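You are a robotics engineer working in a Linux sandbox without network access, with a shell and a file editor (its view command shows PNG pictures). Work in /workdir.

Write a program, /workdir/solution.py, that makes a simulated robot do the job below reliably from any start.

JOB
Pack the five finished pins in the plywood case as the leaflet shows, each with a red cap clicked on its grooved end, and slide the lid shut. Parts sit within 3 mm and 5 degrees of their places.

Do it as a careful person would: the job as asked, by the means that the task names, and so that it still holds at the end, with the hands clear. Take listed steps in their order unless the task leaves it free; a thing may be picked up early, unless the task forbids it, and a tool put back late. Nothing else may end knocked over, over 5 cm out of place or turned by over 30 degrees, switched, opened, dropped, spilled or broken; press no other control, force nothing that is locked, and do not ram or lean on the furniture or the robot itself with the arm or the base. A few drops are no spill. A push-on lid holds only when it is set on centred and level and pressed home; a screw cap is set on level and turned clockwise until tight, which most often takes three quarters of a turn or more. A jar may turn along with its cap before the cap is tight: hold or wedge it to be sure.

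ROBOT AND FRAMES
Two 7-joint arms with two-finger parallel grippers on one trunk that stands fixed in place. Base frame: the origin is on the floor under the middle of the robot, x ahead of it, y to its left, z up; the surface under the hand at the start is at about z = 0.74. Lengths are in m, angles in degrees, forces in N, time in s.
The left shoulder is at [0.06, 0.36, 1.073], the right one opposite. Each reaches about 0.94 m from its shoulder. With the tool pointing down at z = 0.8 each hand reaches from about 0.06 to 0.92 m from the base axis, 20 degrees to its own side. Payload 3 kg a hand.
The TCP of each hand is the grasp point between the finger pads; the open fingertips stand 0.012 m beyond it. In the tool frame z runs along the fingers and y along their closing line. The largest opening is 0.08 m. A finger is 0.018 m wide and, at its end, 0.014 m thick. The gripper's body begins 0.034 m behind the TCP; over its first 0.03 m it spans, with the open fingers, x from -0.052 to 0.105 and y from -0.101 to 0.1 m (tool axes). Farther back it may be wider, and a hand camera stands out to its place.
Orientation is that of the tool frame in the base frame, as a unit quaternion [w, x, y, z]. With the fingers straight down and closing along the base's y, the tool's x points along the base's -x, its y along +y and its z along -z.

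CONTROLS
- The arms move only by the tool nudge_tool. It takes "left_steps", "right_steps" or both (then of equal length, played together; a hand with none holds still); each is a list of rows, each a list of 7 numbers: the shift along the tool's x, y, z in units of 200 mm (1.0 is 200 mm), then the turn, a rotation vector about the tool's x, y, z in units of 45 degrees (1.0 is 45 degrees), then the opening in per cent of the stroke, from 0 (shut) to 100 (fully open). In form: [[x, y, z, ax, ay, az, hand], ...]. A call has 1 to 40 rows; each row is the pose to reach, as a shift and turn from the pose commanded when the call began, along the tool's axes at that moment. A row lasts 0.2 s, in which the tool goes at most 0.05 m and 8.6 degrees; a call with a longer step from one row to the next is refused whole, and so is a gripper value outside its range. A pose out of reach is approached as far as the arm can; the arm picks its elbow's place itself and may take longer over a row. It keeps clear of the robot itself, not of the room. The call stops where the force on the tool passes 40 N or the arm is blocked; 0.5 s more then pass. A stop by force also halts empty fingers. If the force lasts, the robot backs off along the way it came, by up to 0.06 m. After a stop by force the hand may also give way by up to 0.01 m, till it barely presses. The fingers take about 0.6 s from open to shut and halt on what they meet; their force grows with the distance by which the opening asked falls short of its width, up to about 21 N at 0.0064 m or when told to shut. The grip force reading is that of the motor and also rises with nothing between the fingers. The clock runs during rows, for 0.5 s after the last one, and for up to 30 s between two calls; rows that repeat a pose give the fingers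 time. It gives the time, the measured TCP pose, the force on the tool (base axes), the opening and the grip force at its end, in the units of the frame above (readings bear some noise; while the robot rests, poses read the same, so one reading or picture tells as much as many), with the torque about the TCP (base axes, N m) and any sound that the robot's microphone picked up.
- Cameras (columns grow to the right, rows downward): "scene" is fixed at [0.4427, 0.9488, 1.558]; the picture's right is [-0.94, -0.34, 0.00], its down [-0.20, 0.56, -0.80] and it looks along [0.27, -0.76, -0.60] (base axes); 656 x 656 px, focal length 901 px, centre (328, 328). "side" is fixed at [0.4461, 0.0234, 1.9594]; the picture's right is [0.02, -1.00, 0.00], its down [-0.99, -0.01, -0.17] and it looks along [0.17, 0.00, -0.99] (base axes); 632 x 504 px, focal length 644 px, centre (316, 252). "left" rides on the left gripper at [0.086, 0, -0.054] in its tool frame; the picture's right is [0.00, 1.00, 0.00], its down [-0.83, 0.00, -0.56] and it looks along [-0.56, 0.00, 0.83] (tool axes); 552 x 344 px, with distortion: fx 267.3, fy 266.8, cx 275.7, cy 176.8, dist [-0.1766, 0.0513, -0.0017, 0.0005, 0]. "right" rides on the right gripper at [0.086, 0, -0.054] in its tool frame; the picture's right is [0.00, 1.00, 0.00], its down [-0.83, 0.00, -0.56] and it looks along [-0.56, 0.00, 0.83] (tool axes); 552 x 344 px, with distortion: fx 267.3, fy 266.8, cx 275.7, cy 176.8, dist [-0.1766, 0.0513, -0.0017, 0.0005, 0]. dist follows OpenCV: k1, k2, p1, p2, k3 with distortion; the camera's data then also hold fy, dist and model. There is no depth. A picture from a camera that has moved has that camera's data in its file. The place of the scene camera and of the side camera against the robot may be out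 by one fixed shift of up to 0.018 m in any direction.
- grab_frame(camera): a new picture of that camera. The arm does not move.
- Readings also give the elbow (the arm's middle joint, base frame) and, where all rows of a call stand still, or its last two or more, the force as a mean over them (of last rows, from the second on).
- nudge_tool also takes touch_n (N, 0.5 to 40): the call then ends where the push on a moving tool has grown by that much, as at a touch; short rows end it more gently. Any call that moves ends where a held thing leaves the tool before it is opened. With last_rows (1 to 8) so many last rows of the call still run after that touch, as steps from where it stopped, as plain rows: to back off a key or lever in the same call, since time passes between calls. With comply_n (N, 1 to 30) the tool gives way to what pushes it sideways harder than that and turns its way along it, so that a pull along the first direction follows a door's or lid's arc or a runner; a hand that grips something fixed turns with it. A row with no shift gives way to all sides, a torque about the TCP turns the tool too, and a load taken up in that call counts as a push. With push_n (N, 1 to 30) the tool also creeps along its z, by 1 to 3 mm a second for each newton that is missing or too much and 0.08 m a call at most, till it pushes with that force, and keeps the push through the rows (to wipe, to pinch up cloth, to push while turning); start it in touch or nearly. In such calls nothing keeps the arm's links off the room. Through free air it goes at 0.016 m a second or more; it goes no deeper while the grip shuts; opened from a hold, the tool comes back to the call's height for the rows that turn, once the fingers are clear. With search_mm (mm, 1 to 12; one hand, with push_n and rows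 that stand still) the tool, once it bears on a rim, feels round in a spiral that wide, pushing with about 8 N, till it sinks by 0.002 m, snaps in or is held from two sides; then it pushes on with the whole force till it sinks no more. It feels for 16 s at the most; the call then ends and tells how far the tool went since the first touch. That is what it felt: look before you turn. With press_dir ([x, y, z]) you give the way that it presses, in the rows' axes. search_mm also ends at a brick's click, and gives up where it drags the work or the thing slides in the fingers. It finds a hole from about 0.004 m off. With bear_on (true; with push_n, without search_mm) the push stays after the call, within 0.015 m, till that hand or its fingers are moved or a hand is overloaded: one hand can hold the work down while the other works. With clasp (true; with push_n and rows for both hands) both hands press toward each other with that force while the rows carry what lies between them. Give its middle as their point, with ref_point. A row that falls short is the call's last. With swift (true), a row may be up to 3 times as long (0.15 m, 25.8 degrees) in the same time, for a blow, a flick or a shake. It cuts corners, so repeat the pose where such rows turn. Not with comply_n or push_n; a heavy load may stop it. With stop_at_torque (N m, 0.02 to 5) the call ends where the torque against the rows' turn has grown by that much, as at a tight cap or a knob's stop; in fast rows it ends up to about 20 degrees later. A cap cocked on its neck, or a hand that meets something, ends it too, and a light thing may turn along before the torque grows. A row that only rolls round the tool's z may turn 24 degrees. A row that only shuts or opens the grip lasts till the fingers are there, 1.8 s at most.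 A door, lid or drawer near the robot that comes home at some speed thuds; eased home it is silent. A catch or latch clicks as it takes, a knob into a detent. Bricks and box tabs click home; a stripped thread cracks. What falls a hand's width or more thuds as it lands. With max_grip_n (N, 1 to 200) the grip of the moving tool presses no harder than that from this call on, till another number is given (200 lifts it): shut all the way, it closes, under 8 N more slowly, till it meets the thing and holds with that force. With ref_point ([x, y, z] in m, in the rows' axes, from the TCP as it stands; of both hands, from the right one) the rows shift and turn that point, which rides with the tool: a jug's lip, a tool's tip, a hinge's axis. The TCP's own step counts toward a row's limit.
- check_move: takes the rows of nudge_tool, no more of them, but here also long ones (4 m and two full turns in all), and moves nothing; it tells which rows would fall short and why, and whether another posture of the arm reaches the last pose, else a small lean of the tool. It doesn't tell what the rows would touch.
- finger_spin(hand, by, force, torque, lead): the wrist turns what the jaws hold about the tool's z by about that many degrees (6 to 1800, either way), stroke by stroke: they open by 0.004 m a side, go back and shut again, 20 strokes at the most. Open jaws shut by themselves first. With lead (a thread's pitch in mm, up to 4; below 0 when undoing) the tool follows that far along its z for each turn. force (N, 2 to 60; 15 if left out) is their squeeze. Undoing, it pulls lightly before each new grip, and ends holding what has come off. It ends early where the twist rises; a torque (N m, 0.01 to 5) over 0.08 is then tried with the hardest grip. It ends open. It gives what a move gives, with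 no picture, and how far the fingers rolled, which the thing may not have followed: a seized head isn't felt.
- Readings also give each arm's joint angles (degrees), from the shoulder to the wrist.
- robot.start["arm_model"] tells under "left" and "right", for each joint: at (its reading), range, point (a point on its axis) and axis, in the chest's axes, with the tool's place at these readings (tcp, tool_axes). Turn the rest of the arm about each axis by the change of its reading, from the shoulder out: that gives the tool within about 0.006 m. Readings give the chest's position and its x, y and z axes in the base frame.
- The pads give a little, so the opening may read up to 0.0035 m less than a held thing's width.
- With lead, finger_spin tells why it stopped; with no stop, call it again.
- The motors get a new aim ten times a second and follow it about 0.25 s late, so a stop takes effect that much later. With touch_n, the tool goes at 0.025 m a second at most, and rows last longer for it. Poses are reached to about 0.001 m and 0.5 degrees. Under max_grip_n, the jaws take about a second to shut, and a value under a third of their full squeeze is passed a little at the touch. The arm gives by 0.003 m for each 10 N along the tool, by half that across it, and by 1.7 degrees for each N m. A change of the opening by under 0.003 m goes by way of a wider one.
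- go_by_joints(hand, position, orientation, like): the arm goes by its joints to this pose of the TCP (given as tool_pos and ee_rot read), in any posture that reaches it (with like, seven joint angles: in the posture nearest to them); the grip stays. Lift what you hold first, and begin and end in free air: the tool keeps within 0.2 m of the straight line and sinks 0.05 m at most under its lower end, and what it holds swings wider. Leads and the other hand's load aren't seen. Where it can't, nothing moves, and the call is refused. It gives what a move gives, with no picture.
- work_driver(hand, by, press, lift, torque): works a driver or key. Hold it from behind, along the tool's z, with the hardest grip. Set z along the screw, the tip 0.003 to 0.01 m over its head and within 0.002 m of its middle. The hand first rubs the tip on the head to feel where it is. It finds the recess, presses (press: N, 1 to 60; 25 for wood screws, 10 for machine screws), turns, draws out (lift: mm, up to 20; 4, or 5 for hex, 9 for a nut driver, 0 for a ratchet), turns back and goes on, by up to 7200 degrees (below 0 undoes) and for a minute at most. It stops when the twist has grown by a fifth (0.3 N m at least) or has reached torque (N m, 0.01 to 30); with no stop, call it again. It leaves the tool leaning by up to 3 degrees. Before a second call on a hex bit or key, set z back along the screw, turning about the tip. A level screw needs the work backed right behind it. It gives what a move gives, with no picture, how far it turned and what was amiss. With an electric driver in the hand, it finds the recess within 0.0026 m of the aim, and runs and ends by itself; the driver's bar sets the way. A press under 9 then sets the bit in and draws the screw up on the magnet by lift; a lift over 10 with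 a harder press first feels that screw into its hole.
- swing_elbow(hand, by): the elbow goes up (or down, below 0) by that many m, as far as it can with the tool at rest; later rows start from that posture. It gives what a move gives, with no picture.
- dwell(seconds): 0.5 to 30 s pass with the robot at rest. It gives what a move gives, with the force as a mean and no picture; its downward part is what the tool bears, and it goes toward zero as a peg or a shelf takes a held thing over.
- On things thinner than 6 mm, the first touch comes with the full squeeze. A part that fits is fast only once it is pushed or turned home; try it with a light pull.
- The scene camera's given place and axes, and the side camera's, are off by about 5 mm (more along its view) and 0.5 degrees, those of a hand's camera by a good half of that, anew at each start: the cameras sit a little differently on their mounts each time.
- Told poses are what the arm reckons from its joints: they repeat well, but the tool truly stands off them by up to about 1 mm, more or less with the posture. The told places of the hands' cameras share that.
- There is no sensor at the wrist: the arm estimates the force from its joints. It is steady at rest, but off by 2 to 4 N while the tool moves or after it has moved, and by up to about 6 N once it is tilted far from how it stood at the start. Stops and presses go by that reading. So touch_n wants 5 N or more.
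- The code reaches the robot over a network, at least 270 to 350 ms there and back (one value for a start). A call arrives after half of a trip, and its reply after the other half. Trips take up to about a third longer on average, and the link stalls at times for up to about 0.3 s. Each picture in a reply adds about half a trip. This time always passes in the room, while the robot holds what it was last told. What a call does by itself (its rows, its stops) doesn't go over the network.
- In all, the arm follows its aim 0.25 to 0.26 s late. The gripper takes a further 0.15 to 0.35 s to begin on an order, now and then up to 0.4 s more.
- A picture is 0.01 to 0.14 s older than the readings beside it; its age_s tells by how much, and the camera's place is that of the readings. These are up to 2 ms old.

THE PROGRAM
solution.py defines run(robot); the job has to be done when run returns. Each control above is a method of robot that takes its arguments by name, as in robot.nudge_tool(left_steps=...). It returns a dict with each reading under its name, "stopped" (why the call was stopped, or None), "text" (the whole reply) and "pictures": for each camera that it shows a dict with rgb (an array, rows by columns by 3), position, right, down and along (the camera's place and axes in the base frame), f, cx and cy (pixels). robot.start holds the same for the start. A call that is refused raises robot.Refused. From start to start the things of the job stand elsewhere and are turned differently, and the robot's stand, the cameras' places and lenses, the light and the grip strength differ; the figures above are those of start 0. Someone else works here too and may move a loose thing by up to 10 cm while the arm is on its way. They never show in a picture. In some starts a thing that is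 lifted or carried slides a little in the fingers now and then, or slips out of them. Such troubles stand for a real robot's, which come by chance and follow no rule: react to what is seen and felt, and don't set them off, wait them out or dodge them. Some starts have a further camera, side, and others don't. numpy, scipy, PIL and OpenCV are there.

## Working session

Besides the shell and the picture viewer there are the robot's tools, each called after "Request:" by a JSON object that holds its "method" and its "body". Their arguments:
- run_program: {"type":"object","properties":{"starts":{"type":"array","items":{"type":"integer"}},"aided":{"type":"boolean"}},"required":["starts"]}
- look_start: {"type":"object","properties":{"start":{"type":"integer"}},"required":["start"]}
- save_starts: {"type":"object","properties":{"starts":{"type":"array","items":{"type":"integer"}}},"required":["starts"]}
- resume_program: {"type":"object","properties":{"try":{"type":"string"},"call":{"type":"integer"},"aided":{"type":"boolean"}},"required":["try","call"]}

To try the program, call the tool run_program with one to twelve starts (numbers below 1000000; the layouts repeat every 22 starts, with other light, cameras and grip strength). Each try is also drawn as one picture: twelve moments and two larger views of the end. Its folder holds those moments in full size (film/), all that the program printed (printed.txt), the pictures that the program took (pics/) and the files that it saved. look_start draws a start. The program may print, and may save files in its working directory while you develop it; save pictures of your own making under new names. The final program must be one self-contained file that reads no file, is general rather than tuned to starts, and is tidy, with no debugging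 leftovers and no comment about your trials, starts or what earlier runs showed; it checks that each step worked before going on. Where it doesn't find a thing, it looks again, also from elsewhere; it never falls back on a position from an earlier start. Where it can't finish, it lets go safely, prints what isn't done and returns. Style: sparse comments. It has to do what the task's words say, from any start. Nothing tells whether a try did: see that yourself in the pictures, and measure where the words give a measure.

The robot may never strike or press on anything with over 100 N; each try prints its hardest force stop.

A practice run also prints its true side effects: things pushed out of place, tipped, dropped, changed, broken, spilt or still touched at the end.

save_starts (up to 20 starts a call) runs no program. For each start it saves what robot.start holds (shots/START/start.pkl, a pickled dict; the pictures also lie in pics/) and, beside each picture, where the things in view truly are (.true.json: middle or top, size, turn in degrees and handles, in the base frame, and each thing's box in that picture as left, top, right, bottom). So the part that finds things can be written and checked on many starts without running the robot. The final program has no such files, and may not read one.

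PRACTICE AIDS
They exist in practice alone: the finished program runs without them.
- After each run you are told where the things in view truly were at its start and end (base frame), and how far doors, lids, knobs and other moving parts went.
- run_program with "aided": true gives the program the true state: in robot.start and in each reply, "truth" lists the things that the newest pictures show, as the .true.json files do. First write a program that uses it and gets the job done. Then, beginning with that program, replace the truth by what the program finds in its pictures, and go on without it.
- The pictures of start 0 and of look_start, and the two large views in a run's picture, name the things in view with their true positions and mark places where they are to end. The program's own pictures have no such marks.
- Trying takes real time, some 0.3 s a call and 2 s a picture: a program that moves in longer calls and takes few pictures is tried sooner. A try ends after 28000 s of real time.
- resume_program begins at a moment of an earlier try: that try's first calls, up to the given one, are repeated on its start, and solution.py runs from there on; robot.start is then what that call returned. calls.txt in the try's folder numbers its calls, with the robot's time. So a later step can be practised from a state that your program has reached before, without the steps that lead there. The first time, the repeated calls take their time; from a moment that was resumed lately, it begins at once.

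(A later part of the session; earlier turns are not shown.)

```bash
cd /workdir && wc -l src/*.py && cat src/a_geometry.py src/b_shapes.py
```

```text
  133 src/a_geometry.py
  138 src/b_shapes.py
  235 src/c_vision.py
   86 src/d_search.py
  174 src/d_stray.py
  215 src/e_arm.py
  109 src/f_bench.py
  254 src/g_plans.py
  324 src/h_job.py
  180 src/i_job.py
 1848 total
"""Pack five capped pins into the plywood case as the leaflet shows and slide the lid shut.

Lengths are in mm and angles in degrees. Poses are 4 x 4 matrices in the base frame. A part's
own frame has its origin in the middle of its foot, x away from the robot, y left and z up.
"""
from collections import Counter, namedtuple
from contextlib import suppress
from copy import copy
from dataclasses import dataclass
from functools import lru_cache
from itertools import product

import cv2
import numpy as np
from scipy.spatial import ConvexHull, cKDTree
from scipy.spatial.transform import Rotation

TABLE = 740.0
ORIGIN, DOWN = np.eye(4), np.diag([-1.0, 1.0, -1.0, 1.0])


# ---------------------------------------------------------------- geometry

def shift(x=0.0, y=0.0, z=0.0):
    pose = np.eye(4)
    pose[:3, 3] = x, y, z
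    return pose


def twist(step):
    """A shift and a rotation vector as a pose, or rows of them as a stack of poses."""
    step = np.asarray(step, float)
    pose = np.tile(np.eye(4), step.shape[:-1] + (1, 1))
    pose[..., :3, 3], pose[..., :3, :3] = step[..., :3], Rotation.from_rotvec(np.radians(step[..., 3:])).as_matrix()
    return pose


def untwist(pose):
    return np.r_[pose[:3, 3], np.degrees(Rotation.from_matrix(pose[:3, :3]).as_rotvec())]


def turn(x=0.0, y=0.0, z=0.0):
    return twist((0, 0, 0, x, y, z))


def inv(pose):
    return np.linalg.inv(pose)


def apply(pose, points):
    origin = pose[:3, 3] if pose.ndim == 2 else pose[:, None, :3, 3]
    return np.asarray(points, float) @ np.swapaxes(pose[..., :3, :3], -1, -2) + origin


def on_table(x, y, yaw=0.0):
    return shift(x, y, TABLE) @ turn(z=yaw)


def at(position, pose):
    """The pose's orientation at another position."""
    return shift(*position - pose[:3, 3]) @ pose


def moved(pose, step, about):
    """The pose after a step that is given in a frame of its own."""
    return pose @ about @ twist(step) @ inv(about)


def raised(pose, height):
    return shift(z=height) @ pose


def pitched(azimuth, pitch):
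    """The tool, camera on top, swung up from pointing down toward the azimuth."""
    return turn(z=azimuth) @ turn(y=-pitch) @ turn(z=180) @ DOWN


def spanning(start, end):
    """The frame midway between two points, with y along them and z upward."""
    y, pose = unit(end - start), shift(*(start + end) / 2)
    x = unit(np.cross(y, [0, 0, 1]))
    pose[:3, :3] = np.c_[x, y, np.cross(x, y)]
    return pose


def bearing(vector):
    return float(np.degrees(np.arctan2(vector[1], vector[0])))


def heading(pose):
    return bearing(pose[:, 0])


def apart(a, b):
    return float(np.linalg.norm(a[:2, 3] - b[:2, 3]))


def gaps(a, b):
    """The distance and the angle between two poses."""
    return np.linalg.norm(untwist(inv(a) @ b).reshape(2, 3), axis=1)


def blend(a, b, part):
    return a @ twist(untwist(inv(a) @ b) * part)


def slid(a, b, part):
    """That part of the way from a to b, along a straight line."""
    return at(a[:3, 3] + part * (b - a)[:3, 3], blend(a, b, part))


def unit(vectors):
    return vectors / (np.linalg.norm(vectors, axis=-1, keepdims=True) + 1e-12)


def grid(*axes):
    return np.stack(np.meshgrid(*axes, indexing='ij'), -1).astype(float)


def corners(x, y, z):
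    return np.array(list(product(x, y, z)), float)


def pierced(points, eye, planes):
    """Which points a convex solid hides from the eye."""
    depth = points @ planes[:, :3].T + planes[:, 3] + 0.1
    rate = (eye - points) @ planes[:, :3].T
    cross = -depth / np.where(np.abs(rate) < 1e-9, 1e-9, rate)
    enter = np.where(rate < 0, cross, 0).max(1).clip(0)
    leave = np.where(rate >= 0, cross, 1).min(1).clip(None, 1)
    return leave > enter


# ---------------------------------------------------------------- the parts

class Shape:
    """Straight edges, turned outlines (radius, height) about z, and the convex solids behind them."""

    def __init__(self, size, solids, lines=(), turned=(), spacing=2.0, plain=0.07):
        self.size, self.turned, self.plain = np.array(size, float), turned, plain
        self.planes = [np.unique(ConvexHull(s).equations.round(6), axis=0) for s in solids]
        self.spacing, self.cloud = spacing, np.unique(np.concatenate([self.skin(s) for s in solids]), axis=0)
        self.edges = [self.along(a, b) for line in lines for a, b in zip(line, line[1:])]
        self.hull = np.concatenate([*solids, *[drum(radius, [z]) for profile in turned for radius, z in profile]])
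        self.middle = shift(z=size[2] / 2)

    def along(self, a, b):
        a, b = np.array(a, float), np.array(b, float)
        count = max(1, int(np.linalg.norm(b - a) / self.spacing))
        points = a + (np.arange(1, count + 1) / (count + 1))[:, None] * (b - a)
        return points, np.tile(unit(b - a), (count, 1))

    def rims(self, profile, eye):
        angle = np.radians(np.arange(0, 360, 9))
        out = np.stack([np.cos(angle), np.sin(angle), 0 * angle], 1)
        facing, distance = np.arctan2(eye[1], eye[0]), np.hypot(eye[0], eye[1])
        for (r0, z0), (r1, z1), (r2, z2) in zip(profile, profile[1:], profile[2:]):
            ring = r1 * out + [0, 0, z1]
            below = ((eye - ring) * ((z1 - z0) * out + [0, 0, r0 - r1])).sum(1) > 0
            above = ((eye - ring) * ((z2 - z1) * out + [0, 0, r1 - r2])).sum(1) > 0
            yield ring[below != above], np.cross([0, 0, 1], out)[below != above]
            if r1 == r2 < distance:
                for side in facing + np.array([-1, 1]) * np.arccos(r1 / distance):
                    x, y = r1 * np.cos(side), r1 * np.sin(side)
                    yield self.along((x, y, z1), (x, y, z2))

    def hides(self, points, eye):
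        return np.any([pierced(points, eye, planes) for planes in self.planes], axis=0)

    def gap(self, points):
        """About how far the nearest of the points is outside the shape."""
        return min((points @ planes[:, :3].T + planes[:, 3]).max(1).min() for planes in self.planes)

    def outline(self, eye):
        """Points on the edges that the eye sees, their directions and the edge each is on."""
        edges = self.edges + [rim for profile in self.turned for rim in self.rims(profile, eye)]
        points, directions = (np.concatenate(part) for part in zip(*edges))
        edge = np.concatenate([np.full(len(e[0]), k) for k, e in enumerate(edges)])
        seen = ~self.hides(points, eye)
        return points[seen], directions[seen], edge[seen]

    def wire(self, count=72):
        """Some edge points and their directions: of all edges, or of a turned shape as seen along x."""
        edges = self.outline(np.array([200, 0, self.size[2] / 2]))[:2] if self.turned else map(np.concatenate, zip(*self.edges))
        return [part[np.linspace(0, len(part) - 1, count).astype(int)] for part in edges]

    def skin(self, solid):
        """Points on a solid's top, or all over it if the shape is slim enough to fall over."""
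        spans = [np.linspace(a, b, int((b - a) / 10.5) + 2) for a, b in zip(np.min(solid, 0), np.max(solid, 0))]
        return grid(*spans[:2], spans[2] if self.size[0] < 20 else spans[2][-1:]).reshape(-1, 3)


def loop(x, y, z):
    return [(x[0], y[0], z), (x[1], y[0], z), (x[1], y[1], z), (x[0], y[1], z), (x[0], y[0], z)]


def posts(x, y, z):
    return [[(a, b, z[0]), (a, b, z[1])] for a in x for b in y]


def drum(radius, z):
    return [(radius * np.cos(a), radius * np.sin(a), h) for a in np.arange(12) * np.pi / 6 for h in z]


FLOOR, LEDGE, RIM = 6.0, 46.2, 58.0
INNER_X, INNER_Y, SLOT_X, PITCH = 79.25, 85.25, 38.0, 32.0
PIN_LEVEL, PIN_FOOT, PIN_LENGTH, CAPPED_LENGTH, HOLE_PITCH = 26.5, 8.0, 150.0, 153.0, 45.0
HANDLE_X, PLATE, HANDLE_TOP = -71.5, 4.0, 24.0


def case_shape():
    x, y = INNER_X, INNER_Y
    solids = [corners((-88, 88), (-95, 95), (0, FLOOR)), corners((-88, -x), (-95, 95), (0, LEDGE)),
              corners((x, 88), (-95, 95), (0, RIM))]
    lines = [loop((-x, x), (-y, y), FLOOR)]
    for s in (-1, 1):
        solids += [corners((-88, 88), (s * y, s * 95), (0, LEDGE)), corners((-76, 88), (s * y, s * 95), (52.2, RIM)),
                   corners((-76, 88), (s * 90.5, s * 95), (0, RIM))]
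        solids += [corners((c - 12.4, c + 12.4), (s * 78.7, s * y), (0, 44)) for c in (-SLOT_X, SLOT_X)]
        lines += [[(x, 0, RIM), (x, s * y, RIM), (-76, s * y, RIM), (-76, s * 95, RIM), (88, s * 95, RIM), (88, 0, RIM)],
                  [(-x, 0, LEDGE), (-x, s * y, LEDGE), (x, s * y, LEDGE)],
                  [(-88, 0, LEDGE), (-88, s * 95, LEDGE), (-88, s * 95, 0)], [(88, s * 95, 0), (88, s * 95, RIM)]]
    return Shape((176, 190, RIM), solids, lines, spacing=2.5)


def comb_shape(teeth, back, **options):
    """A comb with the tips of its teeth and its back at those heights."""
    root, ends = teeth + 8 * np.sign(back - teeth), [(84.5, back), (-84.5, back)]
    edge = [(-84.5, teeth), *[(y + 8 * k, teeth if k else root) for y in PITCH * np.arange(-2, 3) for k in (-1, 0, 1)],
            (84.5, teeth)]
    solids = [[(x, y, z) for x in (-6, 6) for y, h in pair for z in (back, h)] for pair in zip(edge, edge[1:])]
    lines = [[(x, y, z) for y, z in edge + ends + edge[:1]] for x in (-6, 6)]
    lines += [[(-6, y, z), (6, y, z)] for y, z in edge + ends]
    solids.append(corners((-6, 6), (-84.5, 84.5), (back, root)))
    return Shape((12, 169, max(teeth, back)), solids, lines, spacing=1.5, **options)


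def block_shape():
    x, y = (-35, 35), (-115, 115)
    lines = [loop(x, y, 32)] + posts(x, y, (0, 32)) + [[(x[0], end, 0), (x[1], end, 0)] for end in y]
    return Shape((70, 230, 32), [corners(x, y, (0, 32))], lines, spacing=2.5)


def lid_shape():
    x, y = (HANDLE_X - 8, HANDLE_X + 8), (-27.5, 27.5)
    plate = [(-83.5, -89.5), (77.5, -89.5), (83.5, -86.5), (83.5, 86.5), (77.5, 89.5), (-83.5, 89.5), (-83.5, -89.5)]
    solids = [[(*p, z) for p in plate for z in (0, PLATE)], corners(x, y, (0, HANDLE_TOP))]
    lines = [[(*p, PLATE) for p in plate], loop(x, y, HANDLE_TOP)] + posts(x, y, (PLATE, HANDLE_TOP))
    return Shape((167, 179, PLATE), solids, lines)


def cap_profile(z):
    return [(0, z), (8.5, z), (8.5, z + 16.5), (7.0, z + 18), (0, z + 18)]


PIN_PROFILE = [(0, 0), (5, 0), (6, 1), (6, PIN_LENGTH - 1), (5, PIN_LENGTH), (0, PIN_LENGTH)]
SHAPES = {
    'case': case_shape(),
    'beech comb': comb_shape(20, 0),
    'black comb': comb_shape(0, 17, plain=0.045),
    'block': block_shape(),
    'lid': lid_shape(),
    'cap': Shape((17, 17, 18), [drum(7.0, (0.5, 17.5))], turned=[cap_profile(0)], spacing=1.0),
    'pin': Shape((12, 12, PIN_LENGTH), [drum(5.0, (1, 149))], turned=[PIN_PROFILE]),
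    'capped pin': Shape((17, 17, CAPPED_LENGTH), [drum(5.0, (1, 149)), drum(8.3, (135.2, 151))],
                        turned=[PIN_PROFILE, cap_profile(CAPPED_LENGTH - 18)], spacing=1.5),
}
FINGER_CORNERS = np.r_[corners((-11, 11), (-0.5, 17), (-7, 14)), corners((-13, 13), (8, 29), (-45, -18))]
FINGER = Shape((0, 0, 0), [FINGER_CORNERS])
```

```bash
cd /workdir && cat src/e_arm.py src/f_bench.py
```

```text
# ---------------------------------------------------------------- the arms

class Setback(Exception):
    """A step went wrong in a way that another attempt may mend; it may put a thing's place in doubt."""

    def __init__(self, reason, doubted=None):
        super().__init__(reason)
        self.doubted = doubted


class Impasse(Exception):
    """The job cannot go on."""


@dataclass
class Load:
    """What a hand holds, and its pose in the tool's frame. A handy load can be packed as it is held."""
    kind: str
    grip: np.ndarray
    width: float
    handy: bool = True
    pass_on: bool = False


HAND_BOXES = [((-24, -102, -50), (24, 102, -34)), ((-35, -104, -130), (35, 104, -50)), ((-53, -25, -130), (0, 25, -55)),
              ((0, -22, -130), (106, 22, -34)), ((-60, -60, -270), (60, 60, -130))]
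FINGER_STEPS = [(15, -6, 12), (19, -12, -6), (23, -18, -12), (27, -34, -18)]
WRIST_BACK, WRIST_ASIDE, EASY_STRETCH, FULL_STRETCH = 207.0, 88.0, 692.0, 711.0


def hand_boxes(opening):
    return np.array(HAND_BOXES + [((-9.5, low, z0), (9.5, low + thick, z1)) for thick, z0, z1 in FINGER_STEPS
                                  for low in (opening / 2, -opening / 2 - thick)])


def clearance(tool, opening, points):
    """The least distance from the hand to the points."""
    points = points[np.linalg.norm(points - apply(tool, (0, 0, -90)), axis=1) < 180]
    if not len(points):
        return np.inf
    low, high = np.moveaxis(hand_boxes(opening)[:, :, None], 1, 0)
    local = apply(inv(tool), points)
    beyond = np.maximum(low - local, local - high)
    return float((np.linalg.norm(beyond.clip(0), axis=2) + beyond.max(2).clip(None, 0)).min())


def over_table(tool, opening):
    """The height of the hand's lowest point."""
    return tool[2, 3] - TABLE + (hand_boxes(opening) * tool[2, :3]).min(1).sum(1).min()


class Arm:
    def __init__(self, robot, side):
        self.robot, self.side, self.sign = robot, side, 1 if side == 'left' else -1
        self.model, self.chest = robot.start['arm_model'][side], shift(*1000 * np.array(robot.start['chest position']))
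        self.chest[:3, :3] = np.array(robot.start['chest axes']).T
        self.shoulder = apply(self.chest, 1000 * np.array(self.model['point'][0]))
        self.mount, self.table, self.load, self.jaws = ORIGIN, None, None, 80.0
        self.read(robot.start)
        self.camera = inv(self.tool) @ Shot.told_pose(robot.start['pictures'].get(side) or self.picture())

    def read(self, reply):
        w, x, y, z = reply[self.side + '_ee_rot']
        self.tool = shift(*1000 * np.array(reply[self.side + '_tool_pos']))
        self.tool[:3, :3] = Rotation.from_quat([x, y, z, w]).as_matrix()
        self.opening, self.joints = 1000 * reply[self.side + '_width'], np.array(reply[self.side + '_joint angles'])
        self.stopped, self.heard = reply.get('stopped'), str(reply.get('heard') or '')
        if self.load and self.opening < self.load.width - 3.5:
            fallen, self.load = self.held(), None
            raise Setback(f'the {fallen.kind} left the fingers', fallen)

    def held(self):
        return Thing(self.load.kind, self.tool @ self.load.grip)

    def holding(self, pose):
        """The tool's pose that puts the load at a pose."""
        return pose @ inv(self.load.grip)

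    def picture(self):
        return self.robot.grab_frame(camera=self.side)['pictures'][self.side]

    def look(self):
        picture = self.picture()
        self.tool = Shot.told_pose(picture) @ inv(self.camera)
        shot = Shot(picture, self.tool, self.opening, self.mount)
        if self.table is None:
            self.table = table_colour(shot)
        return shot

    def stretch(self, tool):
        """How far the wrist has to be from the shoulder for a pose."""
        x, y, z = apply(inv(tool), self.shoulder)
        return float(np.hypot(np.hypot(x, y) - WRIST_ASIDE, z + WRIST_BACK))

    def inward(self, tool):
        """How far a slanted tool points to the inside of the way from the shoulder to the wrist."""
        return self.sign * (self.outward(tool) - bearing(tool[:, 2]))

    def outward(self, tool):
        return bearing(apply(tool, (0, 0, -WRIST_BACK)) - self.shoulder)

    def reaches(self, tool, stretch=EASY_STRETCH + 6):
        if tool[2, 2] > -0.55 or self.stretch(tool) > stretch or tool[2, 2] > -0.8 and abs(self.inward(tool)) > 45:
            return False
        return -195 < self.sign * (self.yaw_and_lean(tool)[0] - self.outward(tool)) < 105

    def wound_up(self):
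        return bool(np.abs(self.joints[[0, 2]]).max() > 70)

    def play(self, steps, **options):
        rows = [[*map(float, step / [200, 200, 200, 45, 45, 45]), self.jaws / 0.8] for step in steps]
        try:
            self.read(self.robot.nudge_tool(**{self.side + '_steps': rows}, **options))
        except self.robot.Refused as refusal:
            raise Setback(f'the {self.side} arm refused a move ({refusal})') from None

    def move(self, *poses, step=42.0, touch=None, **options):
        """Go straight through the poses. False if a touch that was felt for ended it."""
        path, last = [], self.tool
        for pose in poses:
            gap = untwist(inv(last) @ pose)
            count = int(max(np.linalg.norm(gap[:3]) / step, np.linalg.norm(gap[3:]) / 7.5)) + 1
            path += [blend(last, pose, (k + 1) / count) for k in range(count)]
            last = pose
        if touch:
            options['touch_n'] = touch
        else:
            path += [last] * 2
        short = False
        while path:
            steps = [untwist(inv(self.tool) @ pose) for pose in path[:40]]
            count = next((k for k, s in enumerate(steps) if np.linalg.norm(s[3:]) > 160), len(steps))
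            self.play(steps[:count], **options)
            miss, was_short = gaps(self.tool, path[count - 1]), short
            short = np.any(miss > (7, 4))
            if touch and (self.stopped or short):
                return False
            if self.stopped or short and (was_short or np.any(miss > (20, 7))):
                raise Setback(f'the {self.side} arm did not get there ({self.stopped})')
            path = path[count - short:]
        return True

    def settle(self, goal, within=0.3):
        for _ in range(4):
            miss = untwist(inv(self.tool) @ goal)
            if np.linalg.norm(miss[:2]) < within and abs(miss[2]) < 3 * within and np.abs(miss[3:]).max() < within:
                return
            self.move(goal, step=15)

    def set_jaws(self, opening):
        self.jaws = min(float(opening), 80.0)
        if opening:
            self.load = None
        self.play([np.zeros(6)])

    def close_on(self, load):
        self.set_jaws(0)
        if abs(self.opening - load.width + 0.5) > 2:
            raise Setback(f'the fingers did not close on the {load.kind}')
        self.load = load

    def let_go(self, wider, back=40.0):
        self.set_jaws(self.opening + wider)
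        self.move(self.tool @ shift(z=-15), self.within_reach(self.tool @ shift(z=-back)), step=20)

    def within_reach(self, pose):
        inward = unit(np.r_[(self.shoulder - pose[:3, 3])[:2], 0])
        return shift(*1.3 * inward * max(0.0, self.stretch(pose) - FULL_STRETCH + 8)) @ pose

    def rise(self, level):
        if self.tool[2, 3] < level - 1:
            self.move(self.within_reach(raised(self.tool, level - self.tool[2, 3])))

    def yaw_and_lean(self, tool):
        """A pose as a yaw within the wrist's range and a lean from pointing down."""
        up = -tool[:3, 2]
        lean = unit(np.cross([0, 0, 1], up)) * np.degrees(np.arccos(up[2].clip(-1, 1)))
        middle = -60 * self.sign
        return (heading(turn(*-lean) @ tool @ DOWN) - middle + 180) % 360 - 180 + middle, lean

    def travel(self, goal, level):
        """Up to the level, across with the wrist turning the way it can, and down to the goal."""
        start, end = (pose[:3, 3].clip([-np.inf, -np.inf, level], None) for pose in (self.tool, goal))
        (yaw0, lean0), (yaw1, lean1) = self.yaw_and_lean(self.tool), self.yaw_and_lean(goal)
        parts = np.linspace(0, 1, int(abs(yaw1 - yaw0) / 60) + 2)
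        across = [at(start + t * (end - start), turn(*lean0 + t * (lean1 - lean0)) @ turn(z=yaw0 + t * (yaw1 - yaw0)) @ DOWN)
                  for t in parts]
        self.move(*map(self.within_reach, across[int(self.tool[2, 3] >= level):]), goal)

    def forward(self, joints):
        pose = shift(*1000 * np.array(self.model['tcp']))
        pose[:3, :3] = np.array(self.model['tool_axes']).T
        for point, axis, change in list(zip(self.model['point'], self.model['axis'], joints - self.model['at']))[::-1]:
            hinge = shift(*1000 * np.array(point))
            pose = hinge @ turn(*change * unit(np.array(axis))) @ inv(hinge) @ pose
        return self.chest @ pose

    def swing(self, goal, posture, hops=2):
        """Change the arm's posture by its joints, in hops along the straight way to the goal."""
        start, first = self.tool[:3, 3], self.joints
        for part in np.arange(1, hops + 1) / hops:
            like = first + part * (np.array(posture) - first)
            pose = goal if part == 1 else at(start + part * (goal[:3, 3] - start), self.forward(like))
            x, y, z, w = Rotation.from_matrix(pose[:3, :3]).as_quat()
            try:
                self.read(self.robot.go_by_joints(hand=self.side, position=(pose[:3, 3] / 1000).tolist(),
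                                                  orientation=[w, x, y, z], like=like.tolist()))
            except self.robot.Refused as refusal:
                if hops > 4:
                    raise Setback(f'the {self.side} arm cannot change its posture ({refusal})') from None
                return self.swing(goal, posture, hops + 1)
            if self.stopped:
                raise Setback(f'the {self.side} arm did not get there ({self.stopped})')


# ---------------------------------------------------------------- what is where

def pin_seat(y):
    return shift(-76, y, PIN_LEVEL) @ turn(y=90) @ turn(z=180)


KIT = {'case': 1, 'block': 1, 'lid': 1, 'beech comb': 2, 'black comb': 2, 'cap': 5, 'capped pin': 5}
HOLES, NOTCHES = HOLE_PITCH * np.arange(2, -3, -1), PITCH * np.array([2, -2, 1, -1, 0])
SEATS = {'beech comb': FLOOR, 'black comb': 27.0}
# The parts in the leaflet's order, with their poses in the case's frame.
SEATING = [*[Thing('beech comb', shift(x, 0, SEATS['beech comb'])) for x in (SLOT_X, -SLOT_X)],
           *[Thing('capped pin', pin_seat(y)) for y in NOTCHES],
           *[Thing('black comb', shift(x, 0, SEATS['black comb'])) for x in (SLOT_X, -SLOT_X)],
           Thing('lid', shift(INNER_X - 83.5, 0, LEDGE))]
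# How a packed part is fitted, and how far it may seem off its seat: along and about its own axes.
Check = namedtuple('Check', 'give spans limits least')
COMB_CHECK = Check((0.3, 0.7, 6, 4, 0.5, 0.2), (0, 0, 8, 6, 0, 0), (3, 3, 2.2, 2.2, 5, 5), 0.55)
CHECKS = {'beech comb': COMB_CHECK, 'black comb': COMB_CHECK,
          'capped pin': Check((1, 2, 4, 1, 1, 0), (0, 0, 5, 0, 0, 0), (2.5, 2.5, 4.5, 3, 3, 9), 0.65),
          'lid': Check((6, 1, 1, 0.5, 0.5, 0.5), (8, 0, 0, 0, 0, 0), (2.5, 3, 3, 3, 3, 3), 0.65)}


class Bench:
    """The loose things, the pins left in the block and the parts packed in the case."""

    def __init__(self):
        self.loose, self.packed, self.drawn, self.capped = [], [], 0, False

    def all(self, kind):
        return [thing for thing in self.loose if thing.kind == kind]

    def one(self, kind):
        return self.all(kind)[0]

    def todo(self):
        return [part for part in SEATING if part not in self.packed]

    def hole(self, number):
        return self.one('block').pose @ shift(0, HOLES[number], PIN_FOOT)

    def pins(self):
        return [Thing('capped pin' if self.capped and k == self.drawn else 'pin', self.hole(k))
                for k in range(self.drawn, len(HOLES)) if self.all('block')]

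    def around(self, thing=None):
        contents = [Thing(part.kind, case.pose @ part.pose) for case in self.all('case') for part in self.packed if part is not thing]
        return [other for other in self.loose if other is not thing] + self.pins() + contents

    def cloud(self, thing=None):
        return np.concatenate([np.zeros((0, 3))] + [other.cloud() for other in self.around(thing)])

    def level(self, start, end):
        """A height at which a hand clears everything between two poses."""
        points = self.cloud()
        way = np.linspace(start[:2, 3], end[:2, 3], 12)
        near = np.linalg.norm(points[:, None, :2] - way, axis=2).min(1) < 150
        return points[near, 2].max(initial=TABLE) + 60

    def missing(self, kind):
        """How many of a kind are not accounted for, with both hands empty."""
        in_use = {'cap': self.drawn + self.capped, 'capped pin': len(HOLES) - self.drawn}.get(kind, 0)
        return KIT[kind] - in_use - sum(thing.kind == kind for thing in self.loose + self.packed)

    def collect(self, shot, table, kinds):
        for kind in filter(self.missing, kinds):
            self.loose += find(shot, table, kind, (740, shot.pose[1, 3] / 2), 380, self.around())[:self.missing(kind)]

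    def confirm(self, arm, thing, slack=4.0, shot=None):
        """Correct a thing's place by a picture; a Setback if it is not there or thereabouts."""
        shot, least = shot or arm.look(), SEARCHES[thing.kind].least
        held = [arm.held()] if arm.load else []
        seen = [refit(shot, thing, slack, self.around(thing) + held)]
        if seen[0].score < least + 0.15 and thing.stands():
            seen += find(shot, arm.table, thing.kind, thing.pose[:2, 3], 120, [t for t in self.loose if t is not thing])[:1]
        best = max(seen, key=lambda found: found.score)
        if best.score < least:
            raise Setback(f'the {thing.kind} is not where it was', thing)
        thing.pose = best.pose

    def offset(self, shots, part):
        """How far a part is seen off its seat in the case; far off if it is not seen there."""
        check, seat, middle = CHECKS[part.kind], self.one('case').pose @ part.pose, part.shape.middle
        seen = fit(shots, part.kind, seat, check.give, check.spans, middle, self.around(part))
        return untwist(inv(seat @ middle) @ seen.pose @ middle) if seen.score > check.least else np.full(6, np.inf)

    def sits(self, shots, part):
        return bool(np.all(np.abs(self.offset(shots, part)) < CHECKS[part.kind].limits))

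    def claim(self, shots, kind):
        """Enter a missing part that is seen in its seat, back in its hole or on its pin. False if there is none."""
        for part in self.todo()[:1]:
            if part.kind == kind and self.sits(shots, part):
                self.packed.append(part)
                return True
        if kind == 'capped pin' and not self.capped:
            pin = fit(shots, kind, self.hole(self.drawn - 1), (1, 1, 1, 1.5, 1.5, 0), (0, 0, 0, 2, 2, 0), others=self.around())
            if pin.score > 0.7:
                self.drawn, self.capped = self.drawn - 1, True
                return True
        if kind == 'cap' and self.pins() and not self.capped:
            home = self.hole(self.drawn) @ shift(z=CAPPED_LENGTH - 18)
            cap = fit(shots, kind, home @ shift(z=7), (2, 2, 6, 3, 3, 0), (2, 2, 8, 0, 0, 0), others=self.loose)
            if cap.score > SEARCHES[kind].least:
                self.capped = bool(cap.pose[2, 3] < home[2, 3] + 1.5)
                self.loose += [] if self.capped else [Thing(kind, squared(kind, cap.pose))]
                return True
        return False
```

```bash
cd /workdir && cat src/g_plans.py
```

```text
# ---------------------------------------------------------------- plans

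Hold = namedtuple('Hold', 'cost tool opening load')
Grasp = namedtuple('Grasp', 'merit arm thing hold')
HOOK_DEPTH, HOOK_GAP = 6.5, 2.5
PIN_GRIP = shift(z=7) @ turn(y=90) @ shift(z=-82)
BY_END = 1.5 * PITCH


def across(arm, x, y, z):
    """The tool pointing down, closing along x, with its camera on the arm's own side."""
    return shift(x, y, z) @ turn(z=-90 * arm.sign) @ DOWN


def comb_load(arm, kind, offset=PITCH / 2, side=0):
    shape = SHAPES[kind]
    width, height = shape.size[[2, 0] if side % 180 else [0, 2]]
    grip = inv(shape.middle @ turn(y=side) @ across(arm, 0, offset * arm.sign, height / 2 + 2))
    return Load(kind, grip, width, not side and offset != BY_END, bool(side) and offset == BY_END)


def leaned(load, lean):
    """The load with the hand leaning along it, about the lower edge of the fingertips."""
    edge, slight = shift(9.5 * np.sign(lean), 0, 12), abs(lean) < 15
    return Load(load.kind, edge @ turn(y=lean) @ inv(edge) @ load.grip, load.width, load.handy and slight, load.pass_on and slight)


def holds(arm, kind):
    """Ways to hold a thing, with the open tool's pose in its frame."""
    if kind == 'cap':
        for yaw, side, opening in product(range(-180, 180, 15), (0, 12, -12, *range(30, 331, 15)), (38, 27)):
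            tool = shift(z=9) @ turn(z=yaw) @ turn(y=side) @ DOWN @ shift(z=-8)
            cost = abs(yaw + 15) / 60 + abs(side) / 3 if side < 15 else 15 + side / 5
            yield Hold(cost + 2 * (opening < 30), tool, opening, Load(kind, inv(tool), 17.0, side < 15 and arm.sign > 0))
    elif kind == 'capped pin':
        for flip, slide, lean in product((0, 180), (0, 7, 14, -14, 28, -28, 42), (0, 12, -12, -30, -42)):
            load = leaned(Load(kind, turn(z=flip) @ shift(x=slide) @ PIN_GRIP, 12.0, not flip and 0 <= slide <= 14), lean)
            for roll, opening in product((0, 9, -9, 18, -18, 30, -30), (34, 24, 19)):
                cost = 10 * (not load.handy) + abs(slide - 5) / 5 + abs(lean) / 5 + abs(roll) / 6 + (34 - opening) / 5
                yield Hold(cost, turn(z=roll) @ inv(load.grip), opening, load)
    elif kind in SEATS:
        for side, offset, lean in product((0, 90, -90, 180), (PITCH / 2, BY_END, -PITCH / 2), (0, 4, -4, 8, -8, -30, -42)):
            load = leaned(comb_load(arm, kind, offset, side), lean)
            cost = (0 if load.handy else 15 if load.pass_on else 30) + abs(lean) / 3 + 5 * (offset < 0)
            for flip, wider in product((0, 180), (20, 9)):
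                yield Hold(cost + 2 * (wider < 10), turn(z=flip) @ inv(load.grip), load.width + wider, load)
    else:
        x, z, opening, width = {'case': (-83.6, 48, 32, 8.75), 'lid': (HANDLE_X, 20, 40, 16.0)}[kind]
        yield Hold(0, across(arm, x, 0, z), opening, Load(kind, inv(across(arm, x, 0, z)), width))


@lru_cache(None)
def ranked_holds(arm, kind):
    return sorted(holds(arm, kind), key=lambda hold: hold.cost)


def best_grasp(arm, thing, obstacles, shunned=()):
    """The roomiest grasp in reach, or None. Tool poses that have failed are shunned."""
    best = None
    for hold in ranked_holds(arm, thing.kind):
        if best and 10 - hold.cost <= best.merit:
            break
        tool = thing.pose @ hold.tool
        if abs(tool[2, 1]) > 0.5 or not arm.reaches(tool) or over_table(tool, hold.opening) < 0.5:
            continue
        room = min(clearance(tool @ shift(z=-back), hold.opening, obstacles) for back in (0, 20))
        merit = min(room, 10) - hold.cost - 6 * sum(np.all(gaps(tool, pose) < 8) for pose in shunned)
        if room > 1 and (not best or merit > best.merit):
            best = Grasp(merit, arm, thing, hold)
    return best


def pin_release(y):
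    """Where a pin is let go. By the walls the hand leans inward, and the pin rolls down the notch."""
    outer = np.sign(y) * (abs(y) > 1.5 * PITCH)
    return shift(0, -3.5 * outer, 2 + 2 * abs(outer)) @ pin_seat(y) @ turn(z=18 * outer)


def work_tools(left, right):
    """The poses, in the case's frame, that ask most of each arm."""
    return ([(left, pin_release(y) @ inv(PIN_GRIP)) for y in NOTCHES[:4]]
            + [(arm, shift(SLOT_X, 0, SEATS[kind]) @ inv(comb_load(arm, kind).grip))
               for arm, kind in ((left, 'black comb'), (right, 'beech comb'))])


def workable(bench, tools, pose, slack=0.0):
    if abs(heading(pose)) > 25 + slack or any(arm.stretch(pose @ tool) > EASY_STRETCH - 4 + slack for arm, tool in tools):
        return False
    pins = np.concatenate([np.zeros((0, 3))] + [pin.cloud() for pin in bench.pins()])
    return all(clearance(pose @ tool, 16, pins) >= 14 - slack for _, tool in tools)


def in_the_way(things, start, end, margin=6):
    """The things that hinder the case's slide or would be boxed in by it."""
    size, way = SHAPES['case'].size, [slid(start, end, part) for part in (0.2, 0.4, 0.6, 0.8)]
    return [thing for thing in things if any(covers(pose, size, thing.cloud(), margin) for pose in way)
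            or covers(end, size, thing.cloud(), 42 if thing.kind == 'cap' else margin + 4)]


def work_place(bench, tools):
    """Where both arms reach all of the case, and the things that have to make way."""
    case, best = bench.one('case'), (1e4, None, None)
    others = [thing for thing in bench.loose if thing is not case]
    places = [on_table(*place) for place in product(range(630, 731, 10), range(-120, 61, 10), range(-24, 25, 6))]
    efforts = [np.abs(untwist(inv(pose) @ case.pose)) @ [0.25, 0.5, 0, 0, 0, 1.5] for pose in places]
    for effort, pose in sorted(zip(efforts, places), key=lambda pair: pair[0]):
        if effort < best[0] and workable(bench, tools, pose):
            blockers = in_the_way(others, case.pose, pose)
            cost = effort + sum({'block': 1e4, 'lid': 200}.get(thing.kind, 60) for thing in blockers)
            best = min(best, (cost, pose, blockers), key=lambda plan: plan[0])
    if best[1] is None:
        raise Setback('there is no room for the case within reach')
    return best[1:]


def attitudes(load):
    """Orientations of the tool for putting a load down, with their costs: level, and right side up if it can."""
    for azimuth, pitch in product(range(-180, 180, 15), (0, 12, -12, 30, 42, 54)):
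        tool = pitched(azimuth, pitch)
        pose = tool @ load.grip
        if load.kind == 'cap':
            cost = 20 * np.degrees(np.arccos(pose[2, 2].clip(-1, 1))) + (0 if pitch < 15 else 2 * abs(azimuth))
        elif load.kind == 'capped pin':
            cost = 900 * abs(pose[2, 2]) + 90 * abs(pose[1, 2])
        else:
            cost = 900 * abs(pose[2, 1]) + (abs(heading(pose)) if load.kind == 'lid' else 60 * abs(pose[0, 1]))
        yield cost + abs(pitch), tool


def free_spot(bench, arm, case_goal):
    """The tool's pose that leaves its load out of the case's way, where it can be taken again."""
    load, obstacles = arm.load, np.r_[bench.cloud(), Thing('case', case_goal).cloud()]
    taken = cKDTree(obstacles[:, :2])
    spots = grid(range(560, 831, 15), range(-60 if load.kind == 'cap' else -480, 481, 15)).reshape(-1, 2)
    plans = [(cost + np.linalg.norm(spot - arm.tool[:2, 3]) + 12 * max(0.0, 45 - room), spot, tool)
             for cost, tool in sorted(attitudes(load), key=lambda pair: pair[0])[:24]
             for spot, room in zip(spots, taken.query(spots)[0]) if room > 22]
    for margin, (_, spot, tool) in product((30, 15), sorted(plans, key=lambda plan: plan[0])):
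        part = Thing(load.kind, tool @ load.grip)
        tool = shift(*spot - part.middle()[:2, 3], TABLE - part.lowest()) @ tool
        tool = raised(tool, max(0.0, 1 - over_table(tool, load.width + 10)))
        part.pose = tool @ load.grip
        if (part.cloud()[:, 0].min() > 545 and taken.query(part.cloud()[:, :2])[0].min() > margin
                and (tool[2, 2] < -0.7 or spot[0] < 610) and arm.reaches(tool, EASY_STRETCH)
                and not in_the_way([part], bench.one('case').pose, case_goal) and clearance(tool, 38, obstacles) > 5):
            return tool
    raise Setback(f'there is no room for the {load.kind}')


def meeting(giver, taker):
    """The two tools' poses and the taker's load for passing a comb on, a quarter turn nearer to a hold from the top."""
    kind, plans = giver.load.kind, []
    for yaw, side, flip in product((0, 180), (0, 90, -90), (0, 180)):
        giving = turn(x=-45 * giver.sign) @ turn(z=yaw) @ DOWN
        giving = shift(*np.array([580, 0, TABLE + 190]) - (giving @ giver.load.grip)[:3, 3]) @ giving
        load = comb_load(taker, kind, BY_END, side)
        taking = giving @ giver.load.grip @ turn(z=flip) @ inv(load.grip)
        if taking[2, 2] < -0.5 and taking[1, 2] * giver.sign > 0.5 and apart(giving, taking) > BY_END:
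            plans.append((abs(side), giving, taking, load))
    return min(plans, key=lambda plan: plan[0])[1:]


def footing(bar):
    """The frame on the table under a comb or a lying pin, with y along it."""
    along = bar.pose[:, 2 if bar.kind == 'capped pin' else 1]
    return on_table(*bar.middle()[:2, 3], bearing(along) % 180 - 90)


def hook(bar, along, skew, pitch, gap=0.0):
    """Open fingers swung forward, their tips behind a bar's top edge; with a skew, only the farther one."""
    back, _, top = apply(inv(footing(bar)), bar.cloud()).max(0) if bar.kind in SEATS else (5, 0, 11)
    edge = footing(bar) @ shift(back + gap, along, top)
    return edge @ pitched(skew, pitch) @ shift(9, -40 * np.sign(skew), HOOK_DEPTH / np.cos(np.radians(pitch)) - 12)


def best_hook(arm, bar, obstacles):
    """The easiest hook. At a pitch over 42 degrees the wrist would come down on things."""
    spots = (-12, 12, -48, 48) if bar.kind == 'beech comb' else (0, -12, 12, -28, 28, -48, 48)
    ways = [*product((0, -16, 16, -28, 28), [0], (30, 36, 42)), *product(spots, (-20, 20, -28, 28, -36, 36), (36, 42))]
    plans = []
    for along, skew, pitch in ways:
        tool = hook(bar, along, skew, pitch, HOOK_GAP)
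        if arm.stretch(tool) <= FULL_STRETCH and arm.inward(tool) < 27 and clearance(tool, 80, obstacles) > 0.5:
            strain = max(0.0, arm.stretch(tool) - EASY_STRETCH) ** 2 / 8 + max(0.0, arm.inward(tool) - 10)
            plans.append((strain + abs(along) * (0.7 if skew else 0.15) + abs(skew) / 3 + pitch / 10, along, skew, pitch))
    if not plans:
        raise Setback(f'the {bar.kind} is out of reach', bar)
    return min(plans)[1:]


def dragged(bar, move):
    """A bar after a move that is given in its footing."""
    return Thing(bar.kind, footing(bar) @ move @ inv(footing(bar)) @ bar.pose)


def rake_goal(arm, bar, along, obstacles):
    """The move that brings a bar to a near place on the robot's side where it can be grasped."""
    foot, best = footing(bar), (-np.inf, None)
    for x, y, yaw in product(range(10, 161, 5), (0, -20, 20), (0, -8, 8, -16, 16)):
        cost = x / 15 + abs(y) / 20 + abs(yaw) / 10
        if max(abs(y), abs(yaw)) > x / 3 or 10 - cost < best[0]:
            continue
        move = inv(foot) @ shift(-x, y) @ foot @ turn(z=yaw)
        there = dragged(bar, move)
        if covers(foot @ move, (12, 169), obstacles, 4) or clearance(hook(there, along, 0, 30), 80, obstacles) <= 3:
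            continue
        grasp = best_grasp(arm, Thing(bar.kind, shift(x=4) @ there.pose), obstacles)
        if grasp and grasp.merit - cost > best[0] and best_grasp(arm, there, obstacles):
            best = (grasp.merit - cost, move)
    if best[1] is None:
        raise Setback(f'there is no room for the {bar.kind} within reach', bar)
    return best[1]


def presses(thing):
    """Poses of the shut fingers that bear on top of a thing, the most upright first."""
    along, cloud = thing.pose[:3, 2 if thing.kind == 'capped pin' else 1], thing.cloud()
    for pitch, offset in product((0, 15, 30, 42), [0] if thing.kind == 'cap' else (16, -16, 48, -48)):
        point = thing.middle()[:3, 3] + offset * along
        distances = np.linalg.norm(cloud[:, :2] - point[:2], axis=1)
        point[2] = cloud[distances < distances.min() + 6, 2].max()
        for azimuth in range(0, 360, 15):
            yield at(point, pitched(azimuth, pitch)) @ shift(x=9 * (pitch > 0), z=-12)


def free_run(thing, way, others):
    """How far a thing can slide that way before it meets another or nears the table's edge."""
    steps, sky = np.arange(0, 241, 5), np.array([0, 0, 1e5])
    points = thing.cloud() + [0, 0, 3] + steps[:, None, None] * way
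    points = points.reshape(-1, 3)
    under = np.any([other.shape.hides(apply(inv(other.pose), points), sky @ other.pose[:3, :3]) for other in others], axis=0)
    hindered = (under | ~over_the_table(points, -30)).reshape(len(steps), -1).sum(1)
    return steps[np.argmax(np.r_[hindered[1:] > np.minimum.accumulate(hindered)[:-1], True])]


def drag_plan(arms, thing, bench):
    """The arm, its pose on the thing and the shortest slide after which the thing can be grasped; or None."""
    obstacles, others, slides = bench.cloud(thing), bench.around(thing), []
    starts = [(arm, tool) for tool in presses(thing) for arm in arms
              if arm.reaches(tool, FULL_STRETCH - 4) and clearance(tool, 0, obstacles) > 1.5]
    rolls = thing.shape.turned and abs(thing.pose[2, 2]) < 0.9
    for angle in bearing(thing.pose[:, 2]) + np.array([0, 180, 15, -15, 165, 195]) if rolls else range(0, 360, 15):
        way = turn(z=angle)[:3, 0]
        slides += [(length, way) for length in range(15, free_run(thing, way, others) - 4, 15)]
    for length, way in sorted(slides, key=lambda slide: slide[0]) if starts else ():
        places = [Thing(thing.kind, shift(*(length - back) * way) @ thing.pose) for back in (0, 8)]
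        if any(all(best_grasp(arm, place, obstacles) for place in places) for arm in arms):
            for arm, tool in starts:
                stations = [shift(*part * length * way) @ tool for part in np.linspace(1, 0, length // 15, endpoint=False)]
                if all(arm.reaches(pose, FULL_STRETCH - 4) and clearance(pose, 0, obstacles) > 1.5 for pose in stations):
                    return arm, tool, length * way
    return None
```

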